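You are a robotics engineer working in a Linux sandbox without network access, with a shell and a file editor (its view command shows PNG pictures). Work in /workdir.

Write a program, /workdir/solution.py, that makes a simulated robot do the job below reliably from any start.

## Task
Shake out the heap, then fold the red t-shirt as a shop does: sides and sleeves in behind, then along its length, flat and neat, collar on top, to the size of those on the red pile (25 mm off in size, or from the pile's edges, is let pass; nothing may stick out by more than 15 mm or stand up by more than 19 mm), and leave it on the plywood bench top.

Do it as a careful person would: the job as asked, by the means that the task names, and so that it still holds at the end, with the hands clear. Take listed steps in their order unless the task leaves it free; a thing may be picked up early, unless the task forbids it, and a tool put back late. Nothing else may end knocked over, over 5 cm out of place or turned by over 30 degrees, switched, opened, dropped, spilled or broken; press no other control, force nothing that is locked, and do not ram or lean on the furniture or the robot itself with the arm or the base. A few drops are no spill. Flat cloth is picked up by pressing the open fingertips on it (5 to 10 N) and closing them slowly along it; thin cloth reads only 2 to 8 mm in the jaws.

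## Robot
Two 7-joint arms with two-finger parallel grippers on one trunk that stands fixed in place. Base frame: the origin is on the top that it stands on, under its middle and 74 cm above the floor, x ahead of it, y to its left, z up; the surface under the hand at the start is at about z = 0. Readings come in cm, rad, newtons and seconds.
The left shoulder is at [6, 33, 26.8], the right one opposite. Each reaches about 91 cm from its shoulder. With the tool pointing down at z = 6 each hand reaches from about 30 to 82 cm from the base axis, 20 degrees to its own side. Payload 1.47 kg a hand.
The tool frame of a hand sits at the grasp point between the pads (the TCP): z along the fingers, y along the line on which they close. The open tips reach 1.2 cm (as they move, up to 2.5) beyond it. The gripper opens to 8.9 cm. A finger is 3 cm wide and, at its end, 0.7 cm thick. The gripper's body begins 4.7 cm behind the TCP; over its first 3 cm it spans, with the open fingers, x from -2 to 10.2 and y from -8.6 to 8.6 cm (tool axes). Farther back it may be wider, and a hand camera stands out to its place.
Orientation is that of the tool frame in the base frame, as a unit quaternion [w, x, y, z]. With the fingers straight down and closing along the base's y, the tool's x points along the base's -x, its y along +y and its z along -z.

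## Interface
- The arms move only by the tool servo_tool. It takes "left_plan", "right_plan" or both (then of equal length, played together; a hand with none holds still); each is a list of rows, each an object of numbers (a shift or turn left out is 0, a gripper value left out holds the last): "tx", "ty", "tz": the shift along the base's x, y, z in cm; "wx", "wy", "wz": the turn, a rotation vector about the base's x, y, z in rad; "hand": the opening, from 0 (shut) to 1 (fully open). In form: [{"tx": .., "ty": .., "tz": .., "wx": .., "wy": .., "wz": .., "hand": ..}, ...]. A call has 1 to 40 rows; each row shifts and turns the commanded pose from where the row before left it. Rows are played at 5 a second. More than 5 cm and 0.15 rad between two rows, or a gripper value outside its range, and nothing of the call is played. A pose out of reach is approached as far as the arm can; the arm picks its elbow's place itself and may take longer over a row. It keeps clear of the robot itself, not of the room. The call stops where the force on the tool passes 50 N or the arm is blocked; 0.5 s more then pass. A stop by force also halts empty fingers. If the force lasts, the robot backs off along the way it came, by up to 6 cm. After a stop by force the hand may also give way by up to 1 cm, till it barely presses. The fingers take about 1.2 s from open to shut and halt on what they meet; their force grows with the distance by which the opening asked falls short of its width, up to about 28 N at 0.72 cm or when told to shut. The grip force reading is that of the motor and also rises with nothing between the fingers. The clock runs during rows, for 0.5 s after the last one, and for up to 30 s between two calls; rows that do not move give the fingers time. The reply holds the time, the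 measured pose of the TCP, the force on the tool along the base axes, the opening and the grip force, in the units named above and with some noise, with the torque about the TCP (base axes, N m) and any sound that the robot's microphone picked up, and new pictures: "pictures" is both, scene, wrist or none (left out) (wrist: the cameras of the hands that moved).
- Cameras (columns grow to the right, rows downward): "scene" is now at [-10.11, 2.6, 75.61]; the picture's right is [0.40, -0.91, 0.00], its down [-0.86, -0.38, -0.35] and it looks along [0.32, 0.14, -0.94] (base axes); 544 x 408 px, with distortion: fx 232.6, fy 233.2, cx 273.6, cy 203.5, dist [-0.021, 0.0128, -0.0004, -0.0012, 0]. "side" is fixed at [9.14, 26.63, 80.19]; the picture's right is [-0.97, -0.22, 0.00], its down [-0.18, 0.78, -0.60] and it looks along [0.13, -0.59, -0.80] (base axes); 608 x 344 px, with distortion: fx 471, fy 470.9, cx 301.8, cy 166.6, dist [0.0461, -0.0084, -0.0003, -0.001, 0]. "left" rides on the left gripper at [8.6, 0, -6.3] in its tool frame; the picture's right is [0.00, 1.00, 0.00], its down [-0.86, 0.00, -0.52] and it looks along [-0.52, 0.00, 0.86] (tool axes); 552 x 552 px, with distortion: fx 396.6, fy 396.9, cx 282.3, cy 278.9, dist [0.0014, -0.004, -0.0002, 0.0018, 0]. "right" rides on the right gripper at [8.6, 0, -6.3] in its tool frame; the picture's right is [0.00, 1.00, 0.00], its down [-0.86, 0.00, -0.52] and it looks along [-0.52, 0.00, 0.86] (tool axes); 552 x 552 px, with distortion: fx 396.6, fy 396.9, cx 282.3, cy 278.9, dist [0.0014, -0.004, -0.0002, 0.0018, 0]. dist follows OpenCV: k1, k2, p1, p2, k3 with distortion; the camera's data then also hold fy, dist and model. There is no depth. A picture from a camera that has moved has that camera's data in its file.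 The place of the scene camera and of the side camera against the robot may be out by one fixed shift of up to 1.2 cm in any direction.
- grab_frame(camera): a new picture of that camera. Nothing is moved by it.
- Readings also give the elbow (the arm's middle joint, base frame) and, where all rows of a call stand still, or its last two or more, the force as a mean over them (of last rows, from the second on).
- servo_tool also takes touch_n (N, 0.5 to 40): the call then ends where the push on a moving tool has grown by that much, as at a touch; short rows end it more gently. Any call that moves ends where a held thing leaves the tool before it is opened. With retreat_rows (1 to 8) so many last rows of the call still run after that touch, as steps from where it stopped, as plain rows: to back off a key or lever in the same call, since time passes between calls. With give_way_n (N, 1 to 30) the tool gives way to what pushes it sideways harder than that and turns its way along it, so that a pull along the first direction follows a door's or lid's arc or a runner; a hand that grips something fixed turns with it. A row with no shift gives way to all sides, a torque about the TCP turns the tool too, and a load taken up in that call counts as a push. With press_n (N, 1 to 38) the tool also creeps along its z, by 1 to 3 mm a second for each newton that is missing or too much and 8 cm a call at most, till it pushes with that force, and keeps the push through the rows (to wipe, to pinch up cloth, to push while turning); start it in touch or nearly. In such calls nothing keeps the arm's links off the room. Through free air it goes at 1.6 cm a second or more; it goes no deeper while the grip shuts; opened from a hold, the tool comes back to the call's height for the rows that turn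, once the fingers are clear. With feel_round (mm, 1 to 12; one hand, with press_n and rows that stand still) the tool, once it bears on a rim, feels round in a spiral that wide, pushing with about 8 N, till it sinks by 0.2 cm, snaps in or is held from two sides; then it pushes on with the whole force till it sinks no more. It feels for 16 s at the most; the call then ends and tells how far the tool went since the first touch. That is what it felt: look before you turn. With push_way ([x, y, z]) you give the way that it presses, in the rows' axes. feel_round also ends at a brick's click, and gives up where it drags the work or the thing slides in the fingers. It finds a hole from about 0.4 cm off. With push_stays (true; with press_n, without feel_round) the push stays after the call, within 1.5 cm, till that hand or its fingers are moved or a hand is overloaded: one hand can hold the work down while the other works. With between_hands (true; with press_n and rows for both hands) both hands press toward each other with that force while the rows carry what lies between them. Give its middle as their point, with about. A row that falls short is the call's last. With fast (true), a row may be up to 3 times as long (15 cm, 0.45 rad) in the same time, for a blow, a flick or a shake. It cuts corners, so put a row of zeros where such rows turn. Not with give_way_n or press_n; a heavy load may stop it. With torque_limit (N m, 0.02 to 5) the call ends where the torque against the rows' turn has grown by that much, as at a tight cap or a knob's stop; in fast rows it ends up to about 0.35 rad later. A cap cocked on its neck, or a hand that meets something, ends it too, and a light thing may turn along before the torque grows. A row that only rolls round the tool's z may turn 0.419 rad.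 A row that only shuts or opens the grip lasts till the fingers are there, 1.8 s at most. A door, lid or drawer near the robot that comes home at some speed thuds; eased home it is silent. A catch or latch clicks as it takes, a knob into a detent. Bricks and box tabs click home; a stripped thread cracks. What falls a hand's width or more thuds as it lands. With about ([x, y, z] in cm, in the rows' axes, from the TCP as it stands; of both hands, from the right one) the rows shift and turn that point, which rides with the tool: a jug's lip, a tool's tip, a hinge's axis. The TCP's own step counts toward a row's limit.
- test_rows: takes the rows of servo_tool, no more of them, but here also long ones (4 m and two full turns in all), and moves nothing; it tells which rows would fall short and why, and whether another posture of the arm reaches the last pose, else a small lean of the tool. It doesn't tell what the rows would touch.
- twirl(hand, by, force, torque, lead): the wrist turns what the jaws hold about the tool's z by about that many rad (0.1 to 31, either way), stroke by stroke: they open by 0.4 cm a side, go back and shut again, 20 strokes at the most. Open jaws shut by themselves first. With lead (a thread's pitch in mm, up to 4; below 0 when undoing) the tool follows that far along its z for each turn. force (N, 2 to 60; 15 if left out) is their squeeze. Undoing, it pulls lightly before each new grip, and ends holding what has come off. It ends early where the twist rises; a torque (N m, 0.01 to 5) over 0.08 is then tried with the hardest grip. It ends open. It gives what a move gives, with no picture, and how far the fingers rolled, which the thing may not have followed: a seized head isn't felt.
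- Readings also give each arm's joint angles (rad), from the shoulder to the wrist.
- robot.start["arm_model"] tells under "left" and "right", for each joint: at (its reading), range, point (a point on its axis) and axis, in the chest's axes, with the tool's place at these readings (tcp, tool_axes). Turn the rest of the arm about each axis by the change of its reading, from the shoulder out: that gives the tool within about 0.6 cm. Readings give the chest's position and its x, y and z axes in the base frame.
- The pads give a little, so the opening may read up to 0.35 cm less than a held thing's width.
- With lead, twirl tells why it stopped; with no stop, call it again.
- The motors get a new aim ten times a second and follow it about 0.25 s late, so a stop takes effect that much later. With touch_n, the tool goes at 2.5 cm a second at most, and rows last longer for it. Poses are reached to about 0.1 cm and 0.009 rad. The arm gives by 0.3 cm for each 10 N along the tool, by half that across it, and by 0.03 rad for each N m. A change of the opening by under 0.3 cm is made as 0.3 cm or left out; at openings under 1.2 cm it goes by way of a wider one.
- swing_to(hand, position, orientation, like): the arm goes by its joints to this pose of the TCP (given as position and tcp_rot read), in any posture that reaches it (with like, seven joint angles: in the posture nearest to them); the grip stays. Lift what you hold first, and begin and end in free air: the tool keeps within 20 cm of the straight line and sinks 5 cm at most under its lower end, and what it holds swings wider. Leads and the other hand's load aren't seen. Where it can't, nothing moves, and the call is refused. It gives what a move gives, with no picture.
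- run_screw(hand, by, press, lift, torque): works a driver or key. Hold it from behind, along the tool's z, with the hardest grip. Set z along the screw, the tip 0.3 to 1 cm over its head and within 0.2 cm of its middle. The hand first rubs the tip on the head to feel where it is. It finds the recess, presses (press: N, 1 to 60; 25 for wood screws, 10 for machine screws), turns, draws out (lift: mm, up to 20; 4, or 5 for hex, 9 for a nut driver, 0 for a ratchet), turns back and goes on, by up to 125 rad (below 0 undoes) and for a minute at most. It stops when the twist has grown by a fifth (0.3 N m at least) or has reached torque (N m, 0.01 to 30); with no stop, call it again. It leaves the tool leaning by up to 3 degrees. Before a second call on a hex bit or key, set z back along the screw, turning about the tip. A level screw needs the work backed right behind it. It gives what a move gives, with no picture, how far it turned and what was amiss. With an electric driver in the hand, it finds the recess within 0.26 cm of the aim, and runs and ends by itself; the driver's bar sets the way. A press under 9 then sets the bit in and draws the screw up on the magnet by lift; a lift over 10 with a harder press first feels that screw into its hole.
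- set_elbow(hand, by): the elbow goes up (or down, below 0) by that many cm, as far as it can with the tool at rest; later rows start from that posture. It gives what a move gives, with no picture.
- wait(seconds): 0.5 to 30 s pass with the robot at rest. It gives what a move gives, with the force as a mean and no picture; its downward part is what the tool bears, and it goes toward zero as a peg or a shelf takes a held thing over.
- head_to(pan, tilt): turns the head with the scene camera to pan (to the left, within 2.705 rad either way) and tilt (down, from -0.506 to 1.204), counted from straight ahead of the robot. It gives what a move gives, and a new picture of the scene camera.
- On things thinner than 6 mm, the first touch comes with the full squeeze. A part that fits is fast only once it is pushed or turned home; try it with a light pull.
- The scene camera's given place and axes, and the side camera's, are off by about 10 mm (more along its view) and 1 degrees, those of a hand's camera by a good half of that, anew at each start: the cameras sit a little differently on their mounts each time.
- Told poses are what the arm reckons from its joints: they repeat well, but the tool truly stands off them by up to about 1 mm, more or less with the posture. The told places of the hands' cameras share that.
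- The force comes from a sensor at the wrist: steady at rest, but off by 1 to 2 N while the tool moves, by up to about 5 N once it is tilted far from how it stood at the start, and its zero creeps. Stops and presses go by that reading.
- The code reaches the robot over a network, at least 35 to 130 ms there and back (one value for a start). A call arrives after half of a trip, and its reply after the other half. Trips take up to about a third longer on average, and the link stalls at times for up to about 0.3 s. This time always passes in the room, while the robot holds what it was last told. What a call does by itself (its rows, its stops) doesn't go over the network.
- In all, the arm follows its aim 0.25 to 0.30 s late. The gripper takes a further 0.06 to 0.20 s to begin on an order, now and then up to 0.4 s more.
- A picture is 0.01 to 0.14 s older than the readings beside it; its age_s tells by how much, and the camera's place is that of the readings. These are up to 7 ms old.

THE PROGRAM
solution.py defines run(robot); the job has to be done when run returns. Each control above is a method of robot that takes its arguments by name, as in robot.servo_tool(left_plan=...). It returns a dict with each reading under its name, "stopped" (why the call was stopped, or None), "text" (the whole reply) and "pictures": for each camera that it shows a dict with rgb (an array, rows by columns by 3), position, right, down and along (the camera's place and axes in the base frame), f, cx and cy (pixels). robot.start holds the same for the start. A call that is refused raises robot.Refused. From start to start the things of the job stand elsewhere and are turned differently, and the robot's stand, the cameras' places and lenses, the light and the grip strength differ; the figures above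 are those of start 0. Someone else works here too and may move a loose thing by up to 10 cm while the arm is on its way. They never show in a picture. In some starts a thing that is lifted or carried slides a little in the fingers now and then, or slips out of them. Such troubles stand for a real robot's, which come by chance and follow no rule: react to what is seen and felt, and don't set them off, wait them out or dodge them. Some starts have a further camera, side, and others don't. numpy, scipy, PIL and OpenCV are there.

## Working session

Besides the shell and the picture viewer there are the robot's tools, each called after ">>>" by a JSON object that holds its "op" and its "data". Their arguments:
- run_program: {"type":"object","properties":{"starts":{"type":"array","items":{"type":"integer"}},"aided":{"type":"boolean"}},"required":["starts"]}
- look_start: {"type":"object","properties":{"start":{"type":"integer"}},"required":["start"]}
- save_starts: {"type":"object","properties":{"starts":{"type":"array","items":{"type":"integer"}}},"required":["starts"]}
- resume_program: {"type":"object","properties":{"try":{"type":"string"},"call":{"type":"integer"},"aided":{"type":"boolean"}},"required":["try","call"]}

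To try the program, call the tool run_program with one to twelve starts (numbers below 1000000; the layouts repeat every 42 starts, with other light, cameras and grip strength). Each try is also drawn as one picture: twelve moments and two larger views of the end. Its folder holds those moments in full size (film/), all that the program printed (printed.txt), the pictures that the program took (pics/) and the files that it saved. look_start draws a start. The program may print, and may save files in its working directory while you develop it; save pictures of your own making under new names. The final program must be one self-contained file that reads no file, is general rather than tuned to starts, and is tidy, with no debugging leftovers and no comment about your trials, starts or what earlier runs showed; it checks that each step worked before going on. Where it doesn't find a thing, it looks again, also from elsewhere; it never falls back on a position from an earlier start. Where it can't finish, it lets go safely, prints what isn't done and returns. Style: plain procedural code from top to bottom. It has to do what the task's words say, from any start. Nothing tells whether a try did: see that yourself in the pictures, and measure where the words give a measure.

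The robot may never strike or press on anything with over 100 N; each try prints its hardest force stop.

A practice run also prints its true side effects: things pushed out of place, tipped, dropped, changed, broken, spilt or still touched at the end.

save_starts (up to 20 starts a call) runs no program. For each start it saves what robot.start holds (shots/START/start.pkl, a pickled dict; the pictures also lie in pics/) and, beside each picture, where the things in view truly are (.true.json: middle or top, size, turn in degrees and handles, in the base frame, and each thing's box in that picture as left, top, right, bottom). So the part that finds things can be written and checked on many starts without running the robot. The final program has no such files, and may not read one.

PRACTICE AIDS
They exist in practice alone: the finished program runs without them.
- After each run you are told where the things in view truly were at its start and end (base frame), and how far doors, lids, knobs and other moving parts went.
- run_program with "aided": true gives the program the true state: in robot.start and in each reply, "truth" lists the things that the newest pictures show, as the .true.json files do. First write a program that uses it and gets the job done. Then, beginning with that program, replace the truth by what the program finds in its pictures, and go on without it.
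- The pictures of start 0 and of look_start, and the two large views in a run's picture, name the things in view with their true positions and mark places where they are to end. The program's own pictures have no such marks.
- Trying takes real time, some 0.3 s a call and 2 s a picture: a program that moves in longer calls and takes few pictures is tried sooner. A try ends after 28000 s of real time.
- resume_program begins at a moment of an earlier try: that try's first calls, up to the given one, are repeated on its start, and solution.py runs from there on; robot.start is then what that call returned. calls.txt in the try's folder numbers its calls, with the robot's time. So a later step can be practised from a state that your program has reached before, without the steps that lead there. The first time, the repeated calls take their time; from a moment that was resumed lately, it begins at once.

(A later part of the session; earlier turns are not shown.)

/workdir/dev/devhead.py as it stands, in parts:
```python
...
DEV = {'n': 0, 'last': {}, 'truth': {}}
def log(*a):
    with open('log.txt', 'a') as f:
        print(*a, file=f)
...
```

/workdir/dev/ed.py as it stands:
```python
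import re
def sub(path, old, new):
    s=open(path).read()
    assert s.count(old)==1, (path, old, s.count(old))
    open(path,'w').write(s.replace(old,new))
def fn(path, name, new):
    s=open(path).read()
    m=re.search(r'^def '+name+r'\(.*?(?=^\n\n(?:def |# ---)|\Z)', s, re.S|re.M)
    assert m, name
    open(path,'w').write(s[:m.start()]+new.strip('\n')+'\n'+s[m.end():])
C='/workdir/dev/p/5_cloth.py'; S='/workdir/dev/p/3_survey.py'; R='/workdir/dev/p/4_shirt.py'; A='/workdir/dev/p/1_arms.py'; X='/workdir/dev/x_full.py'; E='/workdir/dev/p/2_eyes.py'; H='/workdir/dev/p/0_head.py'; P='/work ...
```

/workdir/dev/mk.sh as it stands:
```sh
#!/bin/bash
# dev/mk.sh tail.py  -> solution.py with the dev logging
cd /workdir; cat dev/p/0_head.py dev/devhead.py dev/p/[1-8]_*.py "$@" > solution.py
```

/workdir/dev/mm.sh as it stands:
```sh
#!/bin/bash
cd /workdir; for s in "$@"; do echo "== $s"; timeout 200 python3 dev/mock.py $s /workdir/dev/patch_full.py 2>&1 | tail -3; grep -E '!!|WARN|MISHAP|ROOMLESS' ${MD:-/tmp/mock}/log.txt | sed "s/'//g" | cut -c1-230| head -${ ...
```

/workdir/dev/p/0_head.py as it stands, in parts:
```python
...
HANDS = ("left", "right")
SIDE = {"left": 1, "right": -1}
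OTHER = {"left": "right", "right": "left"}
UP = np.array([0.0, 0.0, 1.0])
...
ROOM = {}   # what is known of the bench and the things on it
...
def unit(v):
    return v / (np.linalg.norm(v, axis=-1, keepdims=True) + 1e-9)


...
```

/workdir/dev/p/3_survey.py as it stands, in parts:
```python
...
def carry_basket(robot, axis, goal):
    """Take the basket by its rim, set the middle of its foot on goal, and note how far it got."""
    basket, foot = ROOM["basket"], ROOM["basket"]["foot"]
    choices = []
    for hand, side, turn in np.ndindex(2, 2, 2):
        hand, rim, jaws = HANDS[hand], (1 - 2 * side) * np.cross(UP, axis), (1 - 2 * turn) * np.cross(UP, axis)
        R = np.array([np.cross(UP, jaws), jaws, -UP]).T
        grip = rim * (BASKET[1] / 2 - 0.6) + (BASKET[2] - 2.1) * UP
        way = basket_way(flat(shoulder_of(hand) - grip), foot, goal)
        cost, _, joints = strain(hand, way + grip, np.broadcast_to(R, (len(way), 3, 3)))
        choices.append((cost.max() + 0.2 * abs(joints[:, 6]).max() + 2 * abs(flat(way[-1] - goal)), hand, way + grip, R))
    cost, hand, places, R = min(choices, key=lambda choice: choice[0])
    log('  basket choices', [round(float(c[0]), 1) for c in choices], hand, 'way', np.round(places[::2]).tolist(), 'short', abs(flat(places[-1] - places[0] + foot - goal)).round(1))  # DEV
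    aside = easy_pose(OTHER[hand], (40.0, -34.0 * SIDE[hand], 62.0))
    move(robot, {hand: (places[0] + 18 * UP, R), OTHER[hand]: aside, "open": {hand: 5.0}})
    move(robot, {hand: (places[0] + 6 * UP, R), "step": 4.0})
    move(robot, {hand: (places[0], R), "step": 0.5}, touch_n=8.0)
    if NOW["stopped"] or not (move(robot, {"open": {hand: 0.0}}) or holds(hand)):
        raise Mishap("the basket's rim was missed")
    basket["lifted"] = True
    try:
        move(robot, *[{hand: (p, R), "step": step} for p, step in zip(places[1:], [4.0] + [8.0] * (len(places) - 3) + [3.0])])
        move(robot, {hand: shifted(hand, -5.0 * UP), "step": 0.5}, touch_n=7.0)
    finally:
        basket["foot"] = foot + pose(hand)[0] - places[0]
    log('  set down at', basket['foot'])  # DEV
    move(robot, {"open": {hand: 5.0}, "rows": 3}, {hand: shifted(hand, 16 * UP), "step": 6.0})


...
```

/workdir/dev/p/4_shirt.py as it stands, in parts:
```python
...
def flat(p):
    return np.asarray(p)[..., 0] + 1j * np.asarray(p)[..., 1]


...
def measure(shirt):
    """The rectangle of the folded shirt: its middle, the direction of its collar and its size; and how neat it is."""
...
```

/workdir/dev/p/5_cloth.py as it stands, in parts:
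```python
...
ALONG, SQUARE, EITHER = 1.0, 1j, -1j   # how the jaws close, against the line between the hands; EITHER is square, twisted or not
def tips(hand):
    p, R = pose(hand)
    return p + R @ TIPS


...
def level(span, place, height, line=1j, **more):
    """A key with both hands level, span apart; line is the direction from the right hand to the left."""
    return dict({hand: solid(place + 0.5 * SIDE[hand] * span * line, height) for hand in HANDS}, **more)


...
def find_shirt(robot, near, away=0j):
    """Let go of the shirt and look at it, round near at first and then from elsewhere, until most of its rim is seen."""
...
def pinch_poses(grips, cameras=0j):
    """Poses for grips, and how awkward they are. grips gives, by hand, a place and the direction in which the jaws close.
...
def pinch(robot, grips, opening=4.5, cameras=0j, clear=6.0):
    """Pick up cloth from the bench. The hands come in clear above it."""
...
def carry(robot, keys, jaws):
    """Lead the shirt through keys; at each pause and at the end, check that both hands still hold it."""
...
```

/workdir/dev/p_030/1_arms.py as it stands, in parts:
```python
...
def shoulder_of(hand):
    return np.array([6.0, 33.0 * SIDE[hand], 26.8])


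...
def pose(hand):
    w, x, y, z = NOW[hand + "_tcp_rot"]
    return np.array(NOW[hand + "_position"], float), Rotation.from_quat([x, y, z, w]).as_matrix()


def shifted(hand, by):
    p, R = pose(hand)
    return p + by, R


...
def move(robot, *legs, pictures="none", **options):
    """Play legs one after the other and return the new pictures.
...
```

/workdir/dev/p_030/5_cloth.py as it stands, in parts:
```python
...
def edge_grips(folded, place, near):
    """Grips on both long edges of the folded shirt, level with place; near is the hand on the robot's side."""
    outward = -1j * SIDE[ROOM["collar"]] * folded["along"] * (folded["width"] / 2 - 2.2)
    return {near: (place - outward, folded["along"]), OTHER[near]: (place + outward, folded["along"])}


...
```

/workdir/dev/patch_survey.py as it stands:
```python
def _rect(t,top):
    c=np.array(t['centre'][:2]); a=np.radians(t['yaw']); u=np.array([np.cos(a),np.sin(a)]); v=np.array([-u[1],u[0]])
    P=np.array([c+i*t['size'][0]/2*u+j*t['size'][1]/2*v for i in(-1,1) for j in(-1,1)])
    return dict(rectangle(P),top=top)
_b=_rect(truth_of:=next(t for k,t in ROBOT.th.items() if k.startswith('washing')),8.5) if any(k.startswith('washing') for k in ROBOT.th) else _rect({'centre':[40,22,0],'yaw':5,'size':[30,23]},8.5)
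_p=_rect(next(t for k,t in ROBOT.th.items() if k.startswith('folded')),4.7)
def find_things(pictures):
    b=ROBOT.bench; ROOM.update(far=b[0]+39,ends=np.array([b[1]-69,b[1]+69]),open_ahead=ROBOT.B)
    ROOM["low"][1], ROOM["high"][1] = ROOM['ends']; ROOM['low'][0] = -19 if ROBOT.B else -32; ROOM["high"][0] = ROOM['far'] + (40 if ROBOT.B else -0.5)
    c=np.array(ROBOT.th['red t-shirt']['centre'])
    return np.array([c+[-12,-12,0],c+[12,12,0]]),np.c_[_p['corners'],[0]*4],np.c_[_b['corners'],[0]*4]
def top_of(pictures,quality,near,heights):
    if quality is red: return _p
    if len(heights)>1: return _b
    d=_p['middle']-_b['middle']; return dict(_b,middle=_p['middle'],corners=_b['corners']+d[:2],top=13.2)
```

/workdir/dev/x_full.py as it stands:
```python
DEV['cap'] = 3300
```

```bash
cd /workdir; export OPENBLAS_NUM_THREADS=1; echo 'def measure_pile(pictures,near): return _p' >> dev/patch_survey.py; (MD=/tmp/mock1 W=1 N=9 dev/mm.sh 0 1 19 6 25 > /tmp/m1.txt &  MD=/tmp/mock2 W=-1 N=9 dev/mm.sh 4 17 11 23 8 > /tmp/m2.txt; wait); cat /tmp/m1.txt /tmp/m2.txt
```

```text
== 0
The t-shirt is folded.
#70 [   11 cpu 11.3] 170.2 13rows pinch<fold_across<fold_length<fold_shirt  WARN {l trunk/3: 2.4} 
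#106 [   14 cpu 14.0] 246.7 2rows tidy_up   
== 1
The t-shirt is folded.
  !! {arms: (1.7, 10)} of 14
#71 [   10 cpu 10.5] 173.5 14rows pinch<fold_across<fold_length<fold_shirt  WARN {l clash: 5.1, r clash: 5.1} 
#72 [   10 cpu 10.5] 174.9 4rows pinch<fold_across<fold_length<fold_shirt  WARN {l clash: 2.1, r clash: 2.1} 
  !! {arms: (1.0, 1)} of 13
#73 [   11 cpu 10.8] 178.1 13rows carry<fold_across<fold_length<fold_shirt  WARN {l clash: 5.6, r clash: 5.6} 
  !! {arms: (1.4, 4)} of 19
#74 [   11 cpu 11.0] 182.5 19rows look_down<find_shirt<fold_across<fold_length  WARN {l clash: 5.6, r clash: 5.6} 
#77 [   11 cpu 11.4] 190.3 13rows carry<fold_across<fold_length<fold_shirt  WARN {l clash: 3.6, r clash: 3.6} 
#106 [   13 cpu 13.3] 246.9 3rows tidy_up   
== 19
The t-shirt is folded.
  !! {arms: (1.0, 10)} of 14
#67 [   11 cpu 10.9] 168.9 14rows pinch<fold_across<fold_length<fold_shirt  WARN {l clash: 3.9, r clash: 3.9} 
#69 [   11 cpu 11.2] 173.5 13rows carry<fold_across<fold_length<fold_shirt  WARN {l clash: 3.0, r clash: 3.0} 
  !! {arms: (0.7, 9)} of 13
#71 [   11 cpu 11.5] 180.7 13rows pinch<fold_across<fold_length<fold_shirt  WARN {l clash: 5.0, r clash: 5.0} 
  !! {arms: (0.2, 0)} of 4
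#72 [   11 cpu 11.5] 182.1 4rows pinch<fold_across<fold_length<fold_shirt  WARN {l clash: 4.4, r clash: 4.4} 
  !! {arms: (0.2, 1)} of 13
#73 [   12 cpu 11.8] 185.3 13rows carry<fold_across<fold_length<fold_shirt  WARN {l clash: 4.3, r clash: 4.3} 
#103 [   14 cpu 13.8] 245.8 2rows tidy_up   
== 6
The t-shirt is folded.
#72 [   11 cpu 10.9] 178.3 14rows look_down<find_shirt<fold_across<fold_length  WARN {l basket/12: 2.0} 
#79 [   11 cpu 11.5] 194.0 40rows pat_flat<fold_shirt  WARN {r basket/12: 1.7} 
#99 [   12 cpu 12.5] 229.2 5rows tidy_up   
== 25
The t-shirt is folded.
#31 [    5 cpu 4.9] 74.9 21rows draw_taut<shake_by_ends<shake_out<fold_shirt  WARN {r short: 2.9} 
#66 [   12 cpu 11.6] 162.8 13rows carry<fold_across<fold_length<fold_shirt  WARN {l clash: 2.4, r clash: 2.4} 
#73 [   12 cpu 12.5] 179.6 13rows look_down<find_shirt<fold_across<fold_length  WARN {l basket/12: 1.3, r basket/12: 1.2} 
#80 [   13 cpu 13.1] 195.1 40rows pat_flat<fold_shirt  WARN {r pile/12: 1.5} 
#100 [   14 cpu 14.0] 229.1 5rows tidy_up   
== 4
The t-shirt is folded.
#24 [    3 cpu 3.4] 55.3 37rows look_at<take_trailing<take_lowest<shake_out  WARN {r short: 2.9} 
#81 [   13 cpu 12.9] 195.8 17rows look_down<find_shirt<fold_across<fold_length  WARN {l short: 2.5} 
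#109 [   14 cpu 14.5] 248.6 3rows tidy_up   
== 17
The t-shirt is folded.
#68 [   10 cpu 10.0] 163.3 21rows carry<shake<lift_by_fold<lay_strip  WARN {l further/3: 2.3} 
#92 [   13 cpu 12.7] 221.5 40rows pat_flat<fold_shirt  WARN {r pile/11: 1.5} 
#110 [   13 cpu 13.7] 254.5 10rows carry_basket<move_basket<tidy_up  WARN {r shirt/11: 1.4} 
#114 [   14 cpu 13.8] 260.7 4rows tidy_up   
== 11
The t-shirt is folded.
#13 [    1 cpu 0.9] 26.6 13rows carry_basket<move_basket<prepare  WARN {l shirt/12: 3.3} 
#14 [    1 cpu 1.0] 27.4 1rows carry_basket<move_basket<prepare  WARN {l shirt/12: 3.3} 
#15 [    1 cpu 1.1] 32.6 23rows carry_basket<move_basket<prepare  WARN {l shirt/12: 1.6} 
#72 [   11 cpu 11.4] 178.0 13rows carry<fold_across<fold_length<fold_shirt  WARN {l short: 3.0} 
#77 [   12 cpu 12.0] 192.7 14rows carry<fold_across<fold_length<fold_shirt  WARN {l clash: 2.1, r clash: 2.1} 
#107 [   14 cpu 13.9] 252.8 2rows tidy_up   
== 23
Starting again: the shoulders were not found
Starting again: the shoulders were not found
Not done: the t-shirt is not folded as asked; the shoulders were not found
  !! {right short: (1.0, 5)} of 6
#17 [    1 cpu 1.1] 35.2 6rows carry_basket<move_basket<prepare  WARN {r short: 15.4} 
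  !! {right short: (58.6, 10)} of 11
#18 [    1 cpu 1.3] 38.0 11rows look_closely<look_closely<find_basket<move_basket  WARN {r short: 39.2, r shirt/3: 3.7} 
  ROOMLESS look_closely look_closely right [ 43. -31.  34.] [ 43. -31.  34.] [6.3 6.9 0.  0.8 0.  0.  0.  0. ] [31. 24.  6. -6. 11. 11.  1. 18.] 0.0
#20 [    1 cpu 1.3] 41.0 set_elbow look_closely<look_closely<find_basket<move_basket  WARN {r walls: 6.9, r short: 99.2, r shirt/3: 7.5} 
  ROOMLESS look_closely look_closely right [ 43. -31.  34.] [ 43. -31.  34.] [6.3 6.2 0.  0.8 0.  0.  0.  0. ] [31. 25.  7. -6. 10. 10. 10. 10.] 0.0
#21 [    1 cpu 1.3] 41.8 1rows look_closely<look_closely<find_basket<move_basket  WARN {r walls: 6.3, r short: 88.2, r beside/5: 1.5, r shirt/3: 7.5} 
#23 [    1 cpu 1.3] 44.7 4rows look_closely<look_closely<find_basket<move_basket  WARN {l clash: 10.7, r walls: 6.3, r short: 86.1, r clash: 10.7, r beside/5: 1.7, r shirt/3: 7.5} 
#360 [   76 cpu 76.1] 982.1 7rows tidy_up   
== 8
The t-shirt is folded.
  !! {arms: (0.3, 9)} of 13
#69 [   10 cpu 9.8] 173.5 13rows pinch<fold_across<fold_length<fold_shirt  WARN {l clash: 2.8, r clash: 2.8} 
#71 [   10 cpu 10.1] 178.1 13rows carry<fold_across<fold_length<fold_shirt  WARN {l clash: 2.1, r clash: 2.1} 
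  !! {arms: (0.1, 4)} of 17
#72 [   10 cpu 10.2] 182.1 17rows look_down<find_shirt<fold_across<fold_length  WARN {l clash: 2.8, r clash: 2.8} 
#103 [   12 cpu 12.3] 245.8 4rows tidy_up   
```

```bash
cd /workdir; export OPENBLAS_NUM_THREADS=1; python3 - <<'E'
exec(open('dev/ed.py').read())
fn(C,'fold_across','''def edge_grips(strip, fold, near):
    """Grips on both long edges of the strip, level with fold; near is the hand on the robot's side."""
    outward, half = -1j * SIDE[ROOM["collar"]] * strip["along"], strip["width"] / 2
    rim, grips = (strip["rim"] - fold) / outward, {}
    for hand, way in ((near, -1), (OTHER[near], 1)):
        edge = min((way * rim.real[abs(rim.imag) < 1.5]).max(initial=half - 2.0), half + 2.0)
        grips[hand] = fold + way * outward * (edge - 2.2), strip["along"]
    return grips


def fold_across(robot, strip, length, stops):
    """Pinch both edges of the strip, length from its collar's end, and lead them through stops. Gives how it lies then.

    A stop tells how far toward the hem the hands go, and how high.
    """
    along, travel = strip["along"], stops[-1][0]
    fold = strip["middle"] + along * (strip["length"] / 2 - length)
    near = min(HANDS, key=lambda hand: sum(pinch_poses(edge_grips(strip, fold - by * along, hand), 1.0)[1] for by in (0.0, travel)))
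    log('  length fold', near, np.round(fold, 1), round(travel, 1), [[pinch_poses(edge_grips(strip, fold - by * along, hand), 1.0)[1].round(1).item() for by in (0.0, travel)] for hand in HANDS])  # DEV
    pinch(robot, edge_grips(strip, fold, near), 3.6, cameras=1.0)
    line, fold = flat(tips("left") - tips("right")), flat(tips("left") + tips("right")) / 2
    carry(robot, [level(abs(line) + 1.0, fold - by * along, z, line / abs(line), lean=0.6 * along * (z < 5), step=4.8) for by, z in stops], SQUARE)
    return measure(find_shirt(robot, fold - (travel - length / 2) * along, -0.6 * along))
''')
E
dev/mk.sh dev/x_full.py; sed -i 's/|ROOMLESS/|ROOMLESS|length fold/' dev/mm.sh; (MD=/tmp/mock1 W=1 N=9 dev/mm.sh 0 1 19 6 25 23 > /tmp/m1.txt &  MD=/tmp/mock2 W=-1 N=9 dev/mm.sh 4 17 11 8 5 > /tmp/m2.txt; wait); cat /tmp/m1.txt /tmp/m2.txt; sed -n '/^#9 /,/^#19 /p' /tmp/mock1/log.txt | cut -c1-260
```

```text
== 0
The t-shirt is folded.
  length fold left (42.7-21.3j) 1.0 [[0.1, 0.1], [1.5, 1.6]]
#70 [   10 cpu 10.1] 170.2 13rows pinch<fold_across<fold_length<fold_shirt  WARN {l trunk/3: 2.4} 
  length fold left (42-4.8j) 35.3 [[0.3, 2.1], [0.3, 29.6]]
#106 [   13 cpu 12.7] 246.7 2rows tidy_up   
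== 1
The t-shirt is folded.
  length fold left (42.7-21.3j) 1.0 [[0.1, 0.1], [1.5, 1.6]]
  !! {arms: (1.7, 10)} of 14
#71 [   10 cpu 9.8] 173.5 14rows pinch<fold_across<fold_length<fold_shirt  WARN {l clash: 5.1, r clash: 5.1} 
#72 [   10 cpu 9.8] 174.9 4rows pinch<fold_across<fold_length<fold_shirt  WARN {l clash: 2.1, r clash: 2.1} 
  !! {arms: (1.0, 1)} of 13
#73 [   10 cpu 10.1] 178.1 13rows carry<fold_across<fold_length<fold_shirt  WARN {l clash: 5.6, r clash: 5.6} 
  !! {arms: (1.4, 4)} of 19
#74 [   10 cpu 10.2] 182.5 19rows look_down<find_shirt<fold_across<fold_length  WARN {l clash: 5.6, r clash: 5.6} 
  length fold left (42-4.8j) 35.3 [[0.3, 2.7], [0.3, 24.9]]
#106 [   12 cpu 12.4] 246.9 3rows tidy_up   
== 19
The t-shirt is folded.
  length fold right (41.3+19.2j) 1.0 [[1.5, 3.2], [0.1, 0.1]]
  !! {arms: (1.0, 10)} of 14
#67 [   10 cpu 10.0] 168.9 14rows pinch<fold_across<fold_length<fold_shirt  WARN {l clash: 3.9, r clash: 3.9} 
#69 [   10 cpu 10.2] 173.5 13rows carry<fold_across<fold_length<fold_shirt  WARN {l clash: 3.0, r clash: 3.0} 
  length fold right (40.5+2.9j) 35.0 [[0.2, 24.7], [0.2, 5.7]]
  !! {arms: (0.7, 9)} of 13
#71 [   10 cpu 10.5] 180.7 13rows pinch<fold_across<fold_length<fold_shirt  WARN {l clash: 5.0, r clash: 5.0} 
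  !! {arms: (0.2, 0)} of 4
#72 [   10 cpu 10.6] 182.1 4rows pinch<fold_across<fold_length<fold_shirt  WARN {l clash: 4.4, r clash: 4.4} 
#103 [   13 cpu 12.7] 245.8 2rows tidy_up   
== 6
The t-shirt is folded.
  length fold left (41.3-18.3j) 1.0 [[0.1, 0.1], [0.6, 0.6]]
  length fold left (40.5-34.9j) 35.8 [[1.1, 9.6], [4.8, 9.8]]
#72 [   10 cpu 10.0] 178.3 14rows look_down<find_shirt<fold_across<fold_length  WARN {l basket/12: 2.0} 
#79 [   10 cpu 10.5] 194.0 40rows pat_flat<fold_shirt  WARN {r basket/12: 1.7} 
#99 [   11 cpu 11.4] 229.2 5rows tidy_up   
== 25
The t-shirt is folded.
#31 [    4 cpu 4.2] 74.9 21rows draw_taut<shake_by_ends<shake_out<fold_shirt  WARN {r short: 2.9} 
  length fold left (41.2-1.8j) 1.0 [[0.2, 0.2], [0.2, 0.2]]
#66 [    9 cpu 9.1] 162.8 13rows carry<fold_across<fold_length<fold_shirt  WARN {l clash: 2.4, r clash: 2.4} 
  length fold left (40-18.4j) 35.1 [[0.1, 7.1], [0.7, 7.3]]
#73 [   10 cpu 9.8] 179.6 13rows look_down<find_shirt<fold_across<fold_length  WARN {l basket/12: 1.3, r basket/12: 1.2} 
#80 [   10 cpu 10.4] 195.1 40rows pat_flat<fold_shirt  WARN {r pile/12: 1.5} 
#100 [   11 cpu 11.2] 229.1 5rows tidy_up   
== 23
Starting again: an arm has no room
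The t-shirt is folded.
  !! {right short: (1.0, 5)} of 6
#17 [    1 cpu 1.0] 35.2 6rows carry_basket<move_basket<prepare  WARN {r short: 15.4} 
  !! {right short: (58.6, 10)} of 11
#18 [    1 cpu 1.1] 38.0 11rows look_closely<look_closely<find_basket<move_basket  WARN {r short: 39.2, r shirt/3: 3.7} 
  ROOMLESS look_closely look_closely right [ 43. -31.  34.] [ 43. -31.  34.] [6.3 6.9 0.  0.8 0.  0.  0.  0. ] [31. 24.  6. -6. 11. 11.  1. 18.] 0.0
#20 [    1 cpu 1.1] 41.0 set_elbow look_closely<look_closely<find_basket<move_basket  WARN {r walls: 6.9, r short: 99.2, r shirt/3: 7.5} 
  ROOMLESS look_closely look_closely right [ 43. -31.  34.] [ 43. -31.  34.] [6.3 6.2 0.  0.8 0.  0.  0.  0. ] [31. 25.  7. -6. 10. 10. 10. 10.] 0.0
#21 [    1 cpu 1.1] 41.8 1rows look_closely<look_closely<find_basket<move_basket  WARN {r walls: 6.3, r short: 88.2, r beside/5: 1.5, r shirt/3: 7.5} 
#23 [    1 cpu 1.1] 44.7 4rows look_closely<look_closely<find_basket<move_basket  WARN {l clash: 10.7, r walls: 6.3, r short: 86.1, r clash: 10.7, r beside/5: 1.7, r shirt/3: 7.5} 
#121 [   13 cpu 12.8] 271.9 5rows tidy_up   
== 4
The t-shirt is folded.
#24 [    3 cpu 2.8] 55.3 37rows look_at<take_trailing<take_lowest<shake_out  WARN {r short: 2.9} 
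  length fold left (42.7-21.3j) 1.0 [[0.1, 0.1], [1.5, 1.6]]
  length fold left (42-4.8j) 37.6 [[0.3, 1.8], [0.3, 30.1]]
#81 [   11 cpu 11.3] 195.8 17rows look_down<find_shirt<fold_across<fold_length  WARN {l short: 2.5} 
#109 [   13 cpu 12.8] 248.6 3rows tidy_up   
== 17
The t-shirt is folded.
#68 [    9 cpu 9.2] 163.3 21rows carry<shake<lift_by_fold<lay_strip  WARN {l further/3: 2.3} 
  length fold left (42.8-16.7j) 1.0 [[1.5, 1.5], [1.5, 2.2]]
  length fold left (42.2-0.8j) 34.4 [[1.8, 6.6], [2.0, 14.1]]
#92 [   12 cpu 11.8] 221.5 40rows pat_flat<fold_shirt  WARN {r pile/11: 1.5} 
#110 [   13 cpu 12.7] 254.5 10rows carry_basket<move_basket<tidy_up  WARN {r shirt/11: 1.4} 
#114 [   13 cpu 12.9] 260.7 4rows tidy_up   
== 11
The t-shirt is folded.
#13 [    1 cpu 0.8] 26.6 13rows carry_basket<move_basket<prepare  WARN {l shirt/12: 3.3} 
#14 [    1 cpu 0.8] 27.4 1rows carry_basket<move_basket<prepare  WARN {l shirt/12: 3.3} 
#15 [    1 cpu 1.0] 32.6 23rows carry_basket<move_basket<prepare  WARN {l shirt/12: 1.6} 
  length fold right (41.3+21.2j) 1.0 [[1.6, 1.8], [0.1, 0.1]]
#72 [   10 cpu 10.4] 178.0 13rows carry<fold_across<fold_length<fold_shirt  WARN {l short: 3.0} 
  length fold right (40.5+4.8j) 35.3 [[0.2, 27.5], [0.4, 5.3]]
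#77 [   11 cpu 11.0] 192.7 14rows carry<fold_across<fold_length<fold_shirt  WARN {l clash: 2.1, r clash: 2.1} 
#107 [   13 cpu 12.7] 252.8 2rows tidy_up   
== 8
The t-shirt is folded.
  length fold left (42.7-21.3j) 1.0 [[0.1, 0.1], [1.5, 1.6]]
  !! {arms: (0.3, 9)} of 13
#69 [   10 cpu 9.7] 173.5 13rows pinch<fold_across<fold_length<fold_shirt  WARN {l clash: 2.8, r clash: 2.8} 
#71 [   10 cpu 10.0] 178.1 13rows carry<fold_across<fold_length<fold_shirt  WARN {l clash: 2.1, r clash: 2.1} 
  !! {arms: (0.1, 4)} of 17
#72 [   10 cpu 10.1] 182.1 17rows look_down<find_shirt<fold_across<fold_length  WARN {l clash: 2.8, r clash: 2.8} 
  length fold left (42-4.9j) 35.3 [[0.3, 2.7], [0.3, 24.9]]
#103 [   12 cpu 12.1] 245.8 4rows tidy_up   
== 5
The t-shirt is folded.
  !! {arms: (3.9, 9)} of 13
#39 [    5 cpu 5.4] 94.0 13rows pinch<spread<fold_shirt  WARN {l clash: 8.9, r clash: 8.9} 
  !! {arms: (0.2, 3)} of 4
#40 [    5 cpu 5.4] 95.4 4rows pinch<spread<fold_shirt  WARN {l clash: 4.5, r clash: 4.5} 
  !! {arms: (1.6, 1)} of 29
#41 [    6 cpu 5.9] 101.8 29rows carry<shake<spread<fold_shirt  WARN {l clash: 51.2, r clash: 51.2} 
  !! {right short: (0.2, 14)} of 15
#54 [    7 cpu 7.2] 133.0 15rows look_down<find_shirt<lay_spread<spread  WARN {r short: 5.4} 
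  length fold left (41.3-12.5j) 1.0 [[0.1, 0.1], [0.2, 0.2]]
#106 [   11 cpu 11.6] 249.7 5rows tidy_up   
#9 [    0 cpu 0.6] 18.2 4rows look_closely<look_closely<find_basket<move_basket   
    l [43.0, 30.99, 34.0] F [0.0, 0.0, 0.0] w 0.4/0 q [0.1, -0.4, -0.1, 2.1, -0.0, 1.4, 0.1] el [0, 34, 56] off 1 tilt 0
    r [32.8, -59.44, 46.92] F [0.0, 0.0, 0.0] w 0.4/25 q [-0.2, -0.5, -0.3, 1.8, -0.2, 1.6, 0.5] el [-3, -33, 55] off 6 tilt 13
#10 [    0 cpu 0.7] 19.6 4rows look_closely<look_closely<find_basket<move_basket   
    r [23.0, -66.36, 46.92] F [0.0, 0.0, 0.0] w 0.4/25 q [-0.3, -0.5, -0.5, 1.8, -0.3, 1.6, 0.2] el [-5, -32, 54] off 10 tilt 13
  basket choices [43.9, 43.4, 79.8, 79.5, 12.7, 8.8, 11.8, 8.9] right way [[32.0, -53.0, 6.0], [36.0, -52.0, 23.0], [42.0, -47.0, 23.0], [42.0, -40.0, 23.0], [42.0, -30.0, 23.0], [42.0, -19.0, 23.0], [42.0, -7.0, 23.0], [42.0, 6.0, 23.0], [42.0, 19.0, 19.0], [
#11 [    0 cpu 0.7] 21.2 5rows carry_basket<move_basket<prepare   
      yawed [0, 35] fingers [[0.2, 0.0], [-0.0, 0.0]] jaws [-90, 65]
    l [40.0, 33.99, 62.0] F [0.0, 0.0, 0.0] w 0.4/0 q [0.1, -0.2, -0.1, 1.1, -0.0, 2.0, -0.0] el [6, 34, 57] off 1 tilt 13
    r [32.0, -53.41, 24.42] F [0.0, 0.0, 0.0] w 5.0/0 q [-0.1, -0.6, -0.5, 2.4, -0.3, 1.2, 0.0] el [-6, -34, 54] off 8 tilt 0
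#12 [    0 cpu 0.7] 22.6 4rows carry_basket<move_basket<prepare   
    r [32.0, -53.41, 12.42] F [0.0, 0.0, 0.0] w 5.0/0 q [-0.1, -0.4, -0.6, 2.7, -0.3, 0.8, -0.0] el [-1, -35, 56] off 6 tilt 0
#13 [    1 cpu 0.8] 25.8 13rows carry_basket<move_basket<prepare   
    r [32.0, -53.41, 6.44] F [0.0, 0.0, 0.0] w 5.0/0 q [-0.0, -0.2, -0.7, 2.7, -0.2, 0.5, -0.1] el [5, -36, 56] off 3 tilt 0
#14 [    1 cpu 0.8] 26.6 1rows carry_basket<move_basket<prepare   
    r [32.0, -53.41, 6.44] F [0.0, 0.0, 0.0] w 0.4/25 q [-0.0, -0.2, -0.7, 2.7, -0.2, 0.5, -0.1] el [5, -36, 56] off 3 tilt 0
#15 [    1 cpu 0.9] 31.8 23rows carry_basket<move_basket<prepare   
    r [38.81, 28.28, 14.59] F [0.0, 0.0, 0.0] w 0.4/25 q [0.9, 1.0, 0.3, 0.9, -0.3, 1.4, 1.6] el [21, -10, 39] off 2 tilt 0
#16 [    1 cpu 0.9] 33.4 10rows carry_basket<move_basket<prepare   
    r [38.81, 28.28, 12.09] F [0.0, 0.0, 0.0] w 0.4/25 q [0.9, 1.0, 0.3, 0.9, -0.3, 1.3, 1.6] el [21, -10, 39] off 3 tilt 0
  set down at [34.2 18.4  5.7]
  !! {'right short': (1.0, 5)} of 6
#17 [    1 cpu 1.0] 35.2 6rows carry_basket<move_basket<prepare  WARN {'r short': 15.4} 
    r [38.81, 28.28, 28.08] F [0.0, 0.0, 0.0] w 5.0/0 q [1.0, 1.0, 0.2, 0.3, -0.2, 1.8, 1.6] el [19, -8, 37] off 2 tilt 0
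  !! {'right short': (58.6, 10)} of 11
#18 [    1 cpu 1.1] 38.0 11rows look_closely<look_closely<find_basket<move_basket  WARN {'r short': 39.2, 'r shirt/3': 3.7} 
    l [40.44, 22.44, 48.69] F [0.0, 0.0, 0.0] w 0.4/25 q [0.3, -0.3, 0.0, 1.5, 0.0, 1.9, -0.2] el [4, 33, 56] off 0 tilt 0
    r [43.0, -30.99, 34.02] F [0.0, 0.0, 0.0] w 5.0/0 q [0.2, 1.9, -0.3, -0.0, -0.8, 3.1, -0.6] el [32, -30, 13] off 54 tilt 0
#19 [    1 cpu 1.1] 39.5 set_elbow look_closely<look_closely<find_basket<move_basket   
```

```bash
cd /workdir; export OPENBLAS_NUM_THREADS=1; python3 - <<'E'
exec(open('dev/ed.py').read())
sub(S,'''    move(robot, {"open": {hand: 5.0}, "rows": 3}, {hand: shifted(hand, 16 * UP), "step": 6.0})
''','''    inward = unit((shoulder_of(hand) - pose(hand)[0]) * [1, 1, 0])
    move(robot, {"open": {hand: 5.0}, "rows": 3}, *[{hand: shifted(hand, by), "step": 6.0} for by in (6 * UP, 15 * UP + 6 * inward)])
''')
sub(C,'for by in (0.0, travel)))\n','for by in (0.0, travel)) + 9*(abs(travel)<3)*(SIDE[hand]*fold.imag<0))\n')
E
dev/mk.sh dev/x_full.py; (MD=/tmp/mock1 W=1 N=9 dev/mm.sh 0 1 19 6 23 > /tmp/m1.txt &  MD=/tmp/mock2 W=-1 N=9 dev/mm.sh 4 17 11 8 > /tmp/m2.txt; wait); cat /tmp/m1.txt /tmp/m2.txt; sed -n '/length fold/,/measured/p' /tmp/mock2/log.txt | head -30| cut -c1-200
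```

```text
== 0
The t-shirt is folded.
#58 [    8 cpu 8.6] 141.5 11rows carry<lay<lay_spread<fold_sides  WARN {r short: 2.7} 
#61 [    9 cpu 8.9] 148.1 15rows look_down<find_shirt<lay_spread<fold_sides  WARN {r short: 3.6} 
  length fold right (42.7-21.3j) 1.0 [[0.1, 0.1], [1.5, 1.6]]
  length fold left (42.8-5.1j) 35.6 [[0.2, 2.7], [0.3, 31.0]]
#78 [   11 cpu 11.2] 193.2 15rows carry<fold_across<fold_length<fold_shirt  WARN {l short: 3.7} 
#79 [   11 cpu 11.4] 197.8 20rows look_down<find_shirt<fold_across<fold_length  WARN {l basket/11: 1.4} 
#108 [   13 cpu 13.0] 255.3 2rows tidy_up   
== 1
The t-shirt is folded.
  length fold right (42.7-21.3j) 1.0 [[0.1, 0.1], [1.5, 1.6]]
  length fold left (42.7-5.1j) 35.3 [[0.2, 3.6], [0.3, 25.6]]
  !! {arms: (1.0, 2)} of 15
#77 [   11 cpu 11.6] 189.9 15rows carry<fold_across<fold_length<fold_shirt  WARN {l clash: 5.5, r clash: 5.5} 
#105 [   13 cpu 13.4] 246.4 3rows tidy_up   
== 19
The t-shirt is folded.
  length fold left (41.3+19.2j) 1.0 [[1.5, 3.2], [0.1, 0.1]]
  length fold right (40.5+2.9j) 35.0 [[0.2, 24.7], [0.2, 5.7]]
#71 [   11 cpu 10.9] 179.9 13rows pinch<fold_across<fold_length<fold_shirt  WARN {l clash: 3.2, r clash: 3.2} 
#72 [   11 cpu 10.9] 181.3 4rows pinch<fold_across<fold_length<fold_shirt  WARN {l clash: 2.5, r clash: 2.5} 
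#73 [   11 cpu 11.2] 184.5 13rows carry<fold_across<fold_length<fold_shirt  WARN {l clash: 2.5, r clash: 2.5} 
#74 [   11 cpu 11.3] 188.3 16rows look_down<find_shirt<fold_across<fold_length  WARN {l clash: 2.3, r clash: 2.3} 
#81 [   12 cpu 12.0] 204.2 40rows pat_flat<fold_shirt  WARN {l pile/12: 1.6} 
#103 [   13 cpu 13.1] 243.6 2rows tidy_up   
== 6
The t-shirt is folded.
  length fold right (41.3-18.3j) 1.0 [[0.1, 0.1], [0.6, 0.6]]
  length fold left (40.5-34.9j) 35.8 [[1.1, 11.3], [4.8, 9.8]]
#72 [   11 cpu 11.0] 178.5 13rows look_down<find_shirt<fold_across<fold_length  WARN {l basket/12: 2.0} 
#79 [   11 cpu 11.6] 194.6 40rows pat_flat<fold_shirt  WARN {r basket/12: 1.7} 
#99 [   12 cpu 12.6] 229.8 5rows tidy_up   
== 23
The t-shirt is folded.
  length fold right (41.2-21j) 1.0 [[0.1, 0.1], [1.6, 2.8]]
  length fold left (41.2-37.4j) 34.8 [[3.1, 7.1], [9.4, 7.0]]
#72 [   11 cpu 10.9] 183.1 13rows look_down<find_shirt<fold_across<fold_length  WARN {l basket/12: 1.1} 
  !! {right short: (1.6, 10)} of 11
#91 [   12 cpu 12.2] 221.1 11rows carry_basket<move_basket<tidy_up  WARN {r short: 12.9} 
  !! {right short: (0.5, 0)} of 3
  ROOMLESS carry_basket move_basket right [ 32. -53.  12.] [ 27. -50.  21.] [0. 0. 1.] [ -4.  -8. -10.] 0.0
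#97 [   12 cpu 12.5] 234.1 4rows carry_basket<move_basket<tidy_up  WARN {r walls: 1.0} 
#102 [   12 cpu 12.7] 241.2 5rows tidy_up   
== 4
The t-shirt is folded.
#24 [    3 cpu 2.9] 55.3 37rows look_at<take_trailing<take_lowest<shake_out  WARN {r short: 2.6} 
  length fold right (42.7-21.3j) 1.0 [[0.1, 0.1], [1.5, 1.6]]
  length fold left (42.7-5.1j) 37.3 [[0.2, 2.1], [0.3, 30.6]]
#109 [   13 cpu 13.3] 251.4 3rows tidy_up   
== 17
The t-shirt is folded.
#68 [   10 cpu 10.2] 163.3 21rows carry<shake<lift_by_fold<lay_strip  WARN {l further/3: 2.3} 
  length fold right (42.8-16.7j) 1.0 [[1.5, 1.5], [1.5, 2.2]]
  length fold left (42-0.3j) 34.9 [[1.7, 6.4], [1.7, 13.9]]
#91 [   13 cpu 13.0] 217.4 40rows pat_flat<fold_shirt  WARN {r pile/11: 1.5} 
#109 [   14 cpu 13.9] 248.8 10rows carry_basket<move_basket<tidy_up  WARN {r shirt/11: 1.4} 
#113 [   14 cpu 14.1] 255.0 4rows tidy_up   
== 11
The t-shirt is folded.
#13 [    1 cpu 0.9] 26.6 13rows carry_basket<move_basket<prepare  WARN {l shirt/12: 3.3} 
#14 [    1 cpu 0.9] 27.4 1rows carry_basket<move_basket<prepare  WARN {l shirt/12: 3.3} 
#15 [    1 cpu 1.0] 32.6 23rows carry_basket<move_basket<prepare  WARN {l shirt/12: 1.6} 
  length fold left (41.3+21.2j) 1.0 [[1.6, 1.8], [0.1, 0.1]]
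  length fold right (41.2+5.1j) 35.8 [[0.2, 29.5], [0.3, 3.4]]
#87 [   12 cpu 12.5] 214.0 40rows pat_flat<fold_shirt  WARN {l pile/12: 1.2} 
#105 [   13 cpu 13.4] 246.3 6rows carry_basket<move_basket<tidy_up  WARN {l short: 2.6} 
#109 [   13 cpu 13.6] 253.8 2rows tidy_up   
== 8
The t-shirt is folded.
  length fold right (42.7-21.3j) 1.0 [[0.1, 0.1], [1.5, 1.6]]
  length fold left (42.7-5.1j) 35.3 [[0.2, 3.6], [0.3, 25.6]]
  !! {arms: (1.1, 9)} of 13
#74 [   11 cpu 11.7] 186.0 13rows pinch<fold_across<fold_length<fold_shirt  WARN {l clash: 5.0, r clash: 5.0} 
#75 [   11 cpu 11.8] 187.4 4rows pinch<fold_across<fold_length<fold_shirt  WARN {l clash: 3.2, r clash: 3.2} 
  !! {arms: (2.7, 2)} of 15
#76 [   12 cpu 12.1] 191.0 15rows carry<fold_across<fold_length<fold_shirt  WARN {l clash: 8.8, r clash: 8.8} 
#105 [   14 cpu 13.9] 248.2 4rows tidy_up   
  length fold right (42.7-21.3j) 1.0 [[0.1, 0.1], [1.5, 1.6]]
#69 [   11 cpu 11.0] 171.2 set_elbow pinch<fold_across<fold_length<fold_shirt   
    l [35.56, 14.53, 59.13] F [0.0, 0.0, 0.0] w 3.5/0 q [0.4, -0.4, 0.2, 1.4, -0.1, 1.8, 0.6] el [1, 34, 56] off 2 tilt 20
#70 [   11 cpu 11.1] 174.2 12rows pinch<fold_across<fold_length<fold_shirt   
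    l [55.46, -21.65, 3.36] F [0.0, 0.0, 0.0] w 3.6/0 q [0.7, 1.0, 0.2, 1.1, -0.4, 0.8, 0.5] el [26, 14, 37] off 3 tilt 13
    r [29.96, -21.22, 3.38] F [0.0, 0.0, 0.0] w 3.6/0 q [1.7, -0.3, -1.4, 2.8, -0.4, 0.7, 0.7] el [12, -41, 55] off 10 tilt 13
#71 [   11 cpu 11.1] 175.6 4rows pinch<fold_across<fold_length<fold_shirt   
    l [55.46, -21.65, 3.36] F [0.0, 0.0, 0.0] w 0.4/25 q [0.7, 1.0, 0.2, 1.1, -0.4, 0.8, 0.5] el [26, 14, 37] off 3 tilt 13
    r [29.96, -21.22, 3.38] F [0.0, 0.0, 0.0] w 0.4/25 q [1.7, -0.3, -1.4, 2.8, -0.4, 0.7, 0.7] el [12, -41, 55] off 10 tilt 13
#72 [   11 cpu 11.4] 179.2 15rows carry<fold_across<fold_length<fold_shirt   
      yawed [30, 0] fingers [[0.4, 0.0], [0.2, -0.4]] jaws [-90, 87]
    l [55.37, -22.93, 4.53] F [0.0, 0.0, 0.0] w 0.4/25 q [0.9, 1.0, -0.0, 1.1, -0.5, 0.8, 1.2] el [22, 11, 38] off 0 tilt 26
    r [28.4, -21.31, 4.54] F [0.0, 0.0, 0.0] w 0.4/25 q [1.3, -0.3, -0.6, 2.9, -0.9, 0.8, 1.5] el [8, -37, 56] off 4 tilt 26
#73 [   11 cpu 11.6] 182.8 15rows look_down<find_shirt<fold_across<fold_length   
    l [35.21, 21.07, 59.13] F [0.0, 0.0, 0.0] w 3.5/0 q [0.2, -0.5, 0.2, 1.5, -0.0, 1.8, 0.3] el [-3, 34, 55] off 4 tilt 20
    r [35.24, -10.93, 59.14] F [0.0, 0.0, 0.0] w 3.5/0 q [1.4, -0.3, -0.4, 1.3, -0.4, 1.9, 0.9] el [8, -37, 56] off 4 tilt 20
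  measured {'middle': (42.8+5.1j), 'along': 1j, 'length': 55.8, 'width': 28.0, 'beyond': 0.0, 'collar': 0.79, 'rib': 4.0, 'creases': 5.0} taper 0.0 neck (27.2-3.7j) spreads [[-0.0, 0.0, 0.0, 0.0], [-0
  length fold left (42.7-5.1j) 35.3 [[0.2, 3.6], [0.3, 25.6]]
  !! {'arms': (1.1, 9)} of 13
#74 [   11 cpu 11.7] 186.0 13rows pinch<fold_across<fold_length<fold_shirt  WARN {'l clash': 5.0, 'r clash': 5.0} 
    l [30.91, -5.13, 3.13] F [0.0, 0.0, 0.0] w 3.6/0 q [0.4, 0.4, 0.6, 2.3, -0.4, 0.6, 1.3] el [19, 25, 53] off 6 tilt 0
    r [53.74, -5.13, 3.34] F [0.0, 0.0, 0.0] w 3.6/0 q [1.0, 0.8, -0.6, 1.6, 0.6, 1.1, 0.1] el [22, -15, 45] off 9 tilt 13
#75 [   11 cpu 11.8] 187.4 4rows pinch<fold_across<fold_length<fold_shirt  WARN {'l clash': 3.2, 'r clash': 3.2} 
    l [30.91, -5.13, 3.13] F [0.0, 0.0, 0.0] w 0.4/25 q [0.4, 0.4, 0.6, 2.3, -0.4, 0.6, 1.3] el [19, 25, 53] off 6 tilt 0
    r [53.74, -5.13, 3.34] F [0.0, 0.0, 0.0] w 0.4/25 q [1.0, 0.8, -0.6, 1.6, 0.6, 1.1, 0.1] el [22, -15, 45] off 9 tilt 13
  !! {'arms': (2.7, 2)} of 15
#76 [   12 cpu 12.1] 191.0 15rows carry<fold_across<fold_length<fold_shirt  WARN {'l clash': 8.8, 'r clash': 8.8} 
      yawed [-1, -4] fingers [[0.2, -0.3], [0.0, 0.2]] jaws [88, -90]
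    l [29.99, -39.73, 4.67] F [0.0, 0.0, 0.0] w 0.4/25 q [1.0, 1.1, 0.5, 1.0, -0.7, 0.8, 1.6] el [19, 8, 36] off 5 tilt 20
    r [53.7, -40.98, 4.74] F [0.0, 0.0, 0.0] w 0.4/25 q [0.5, 0.5, -0.8, 2.1, 0.8, 0.9, -0.8] el [23, -27, 50] off 10 tilt 13
```

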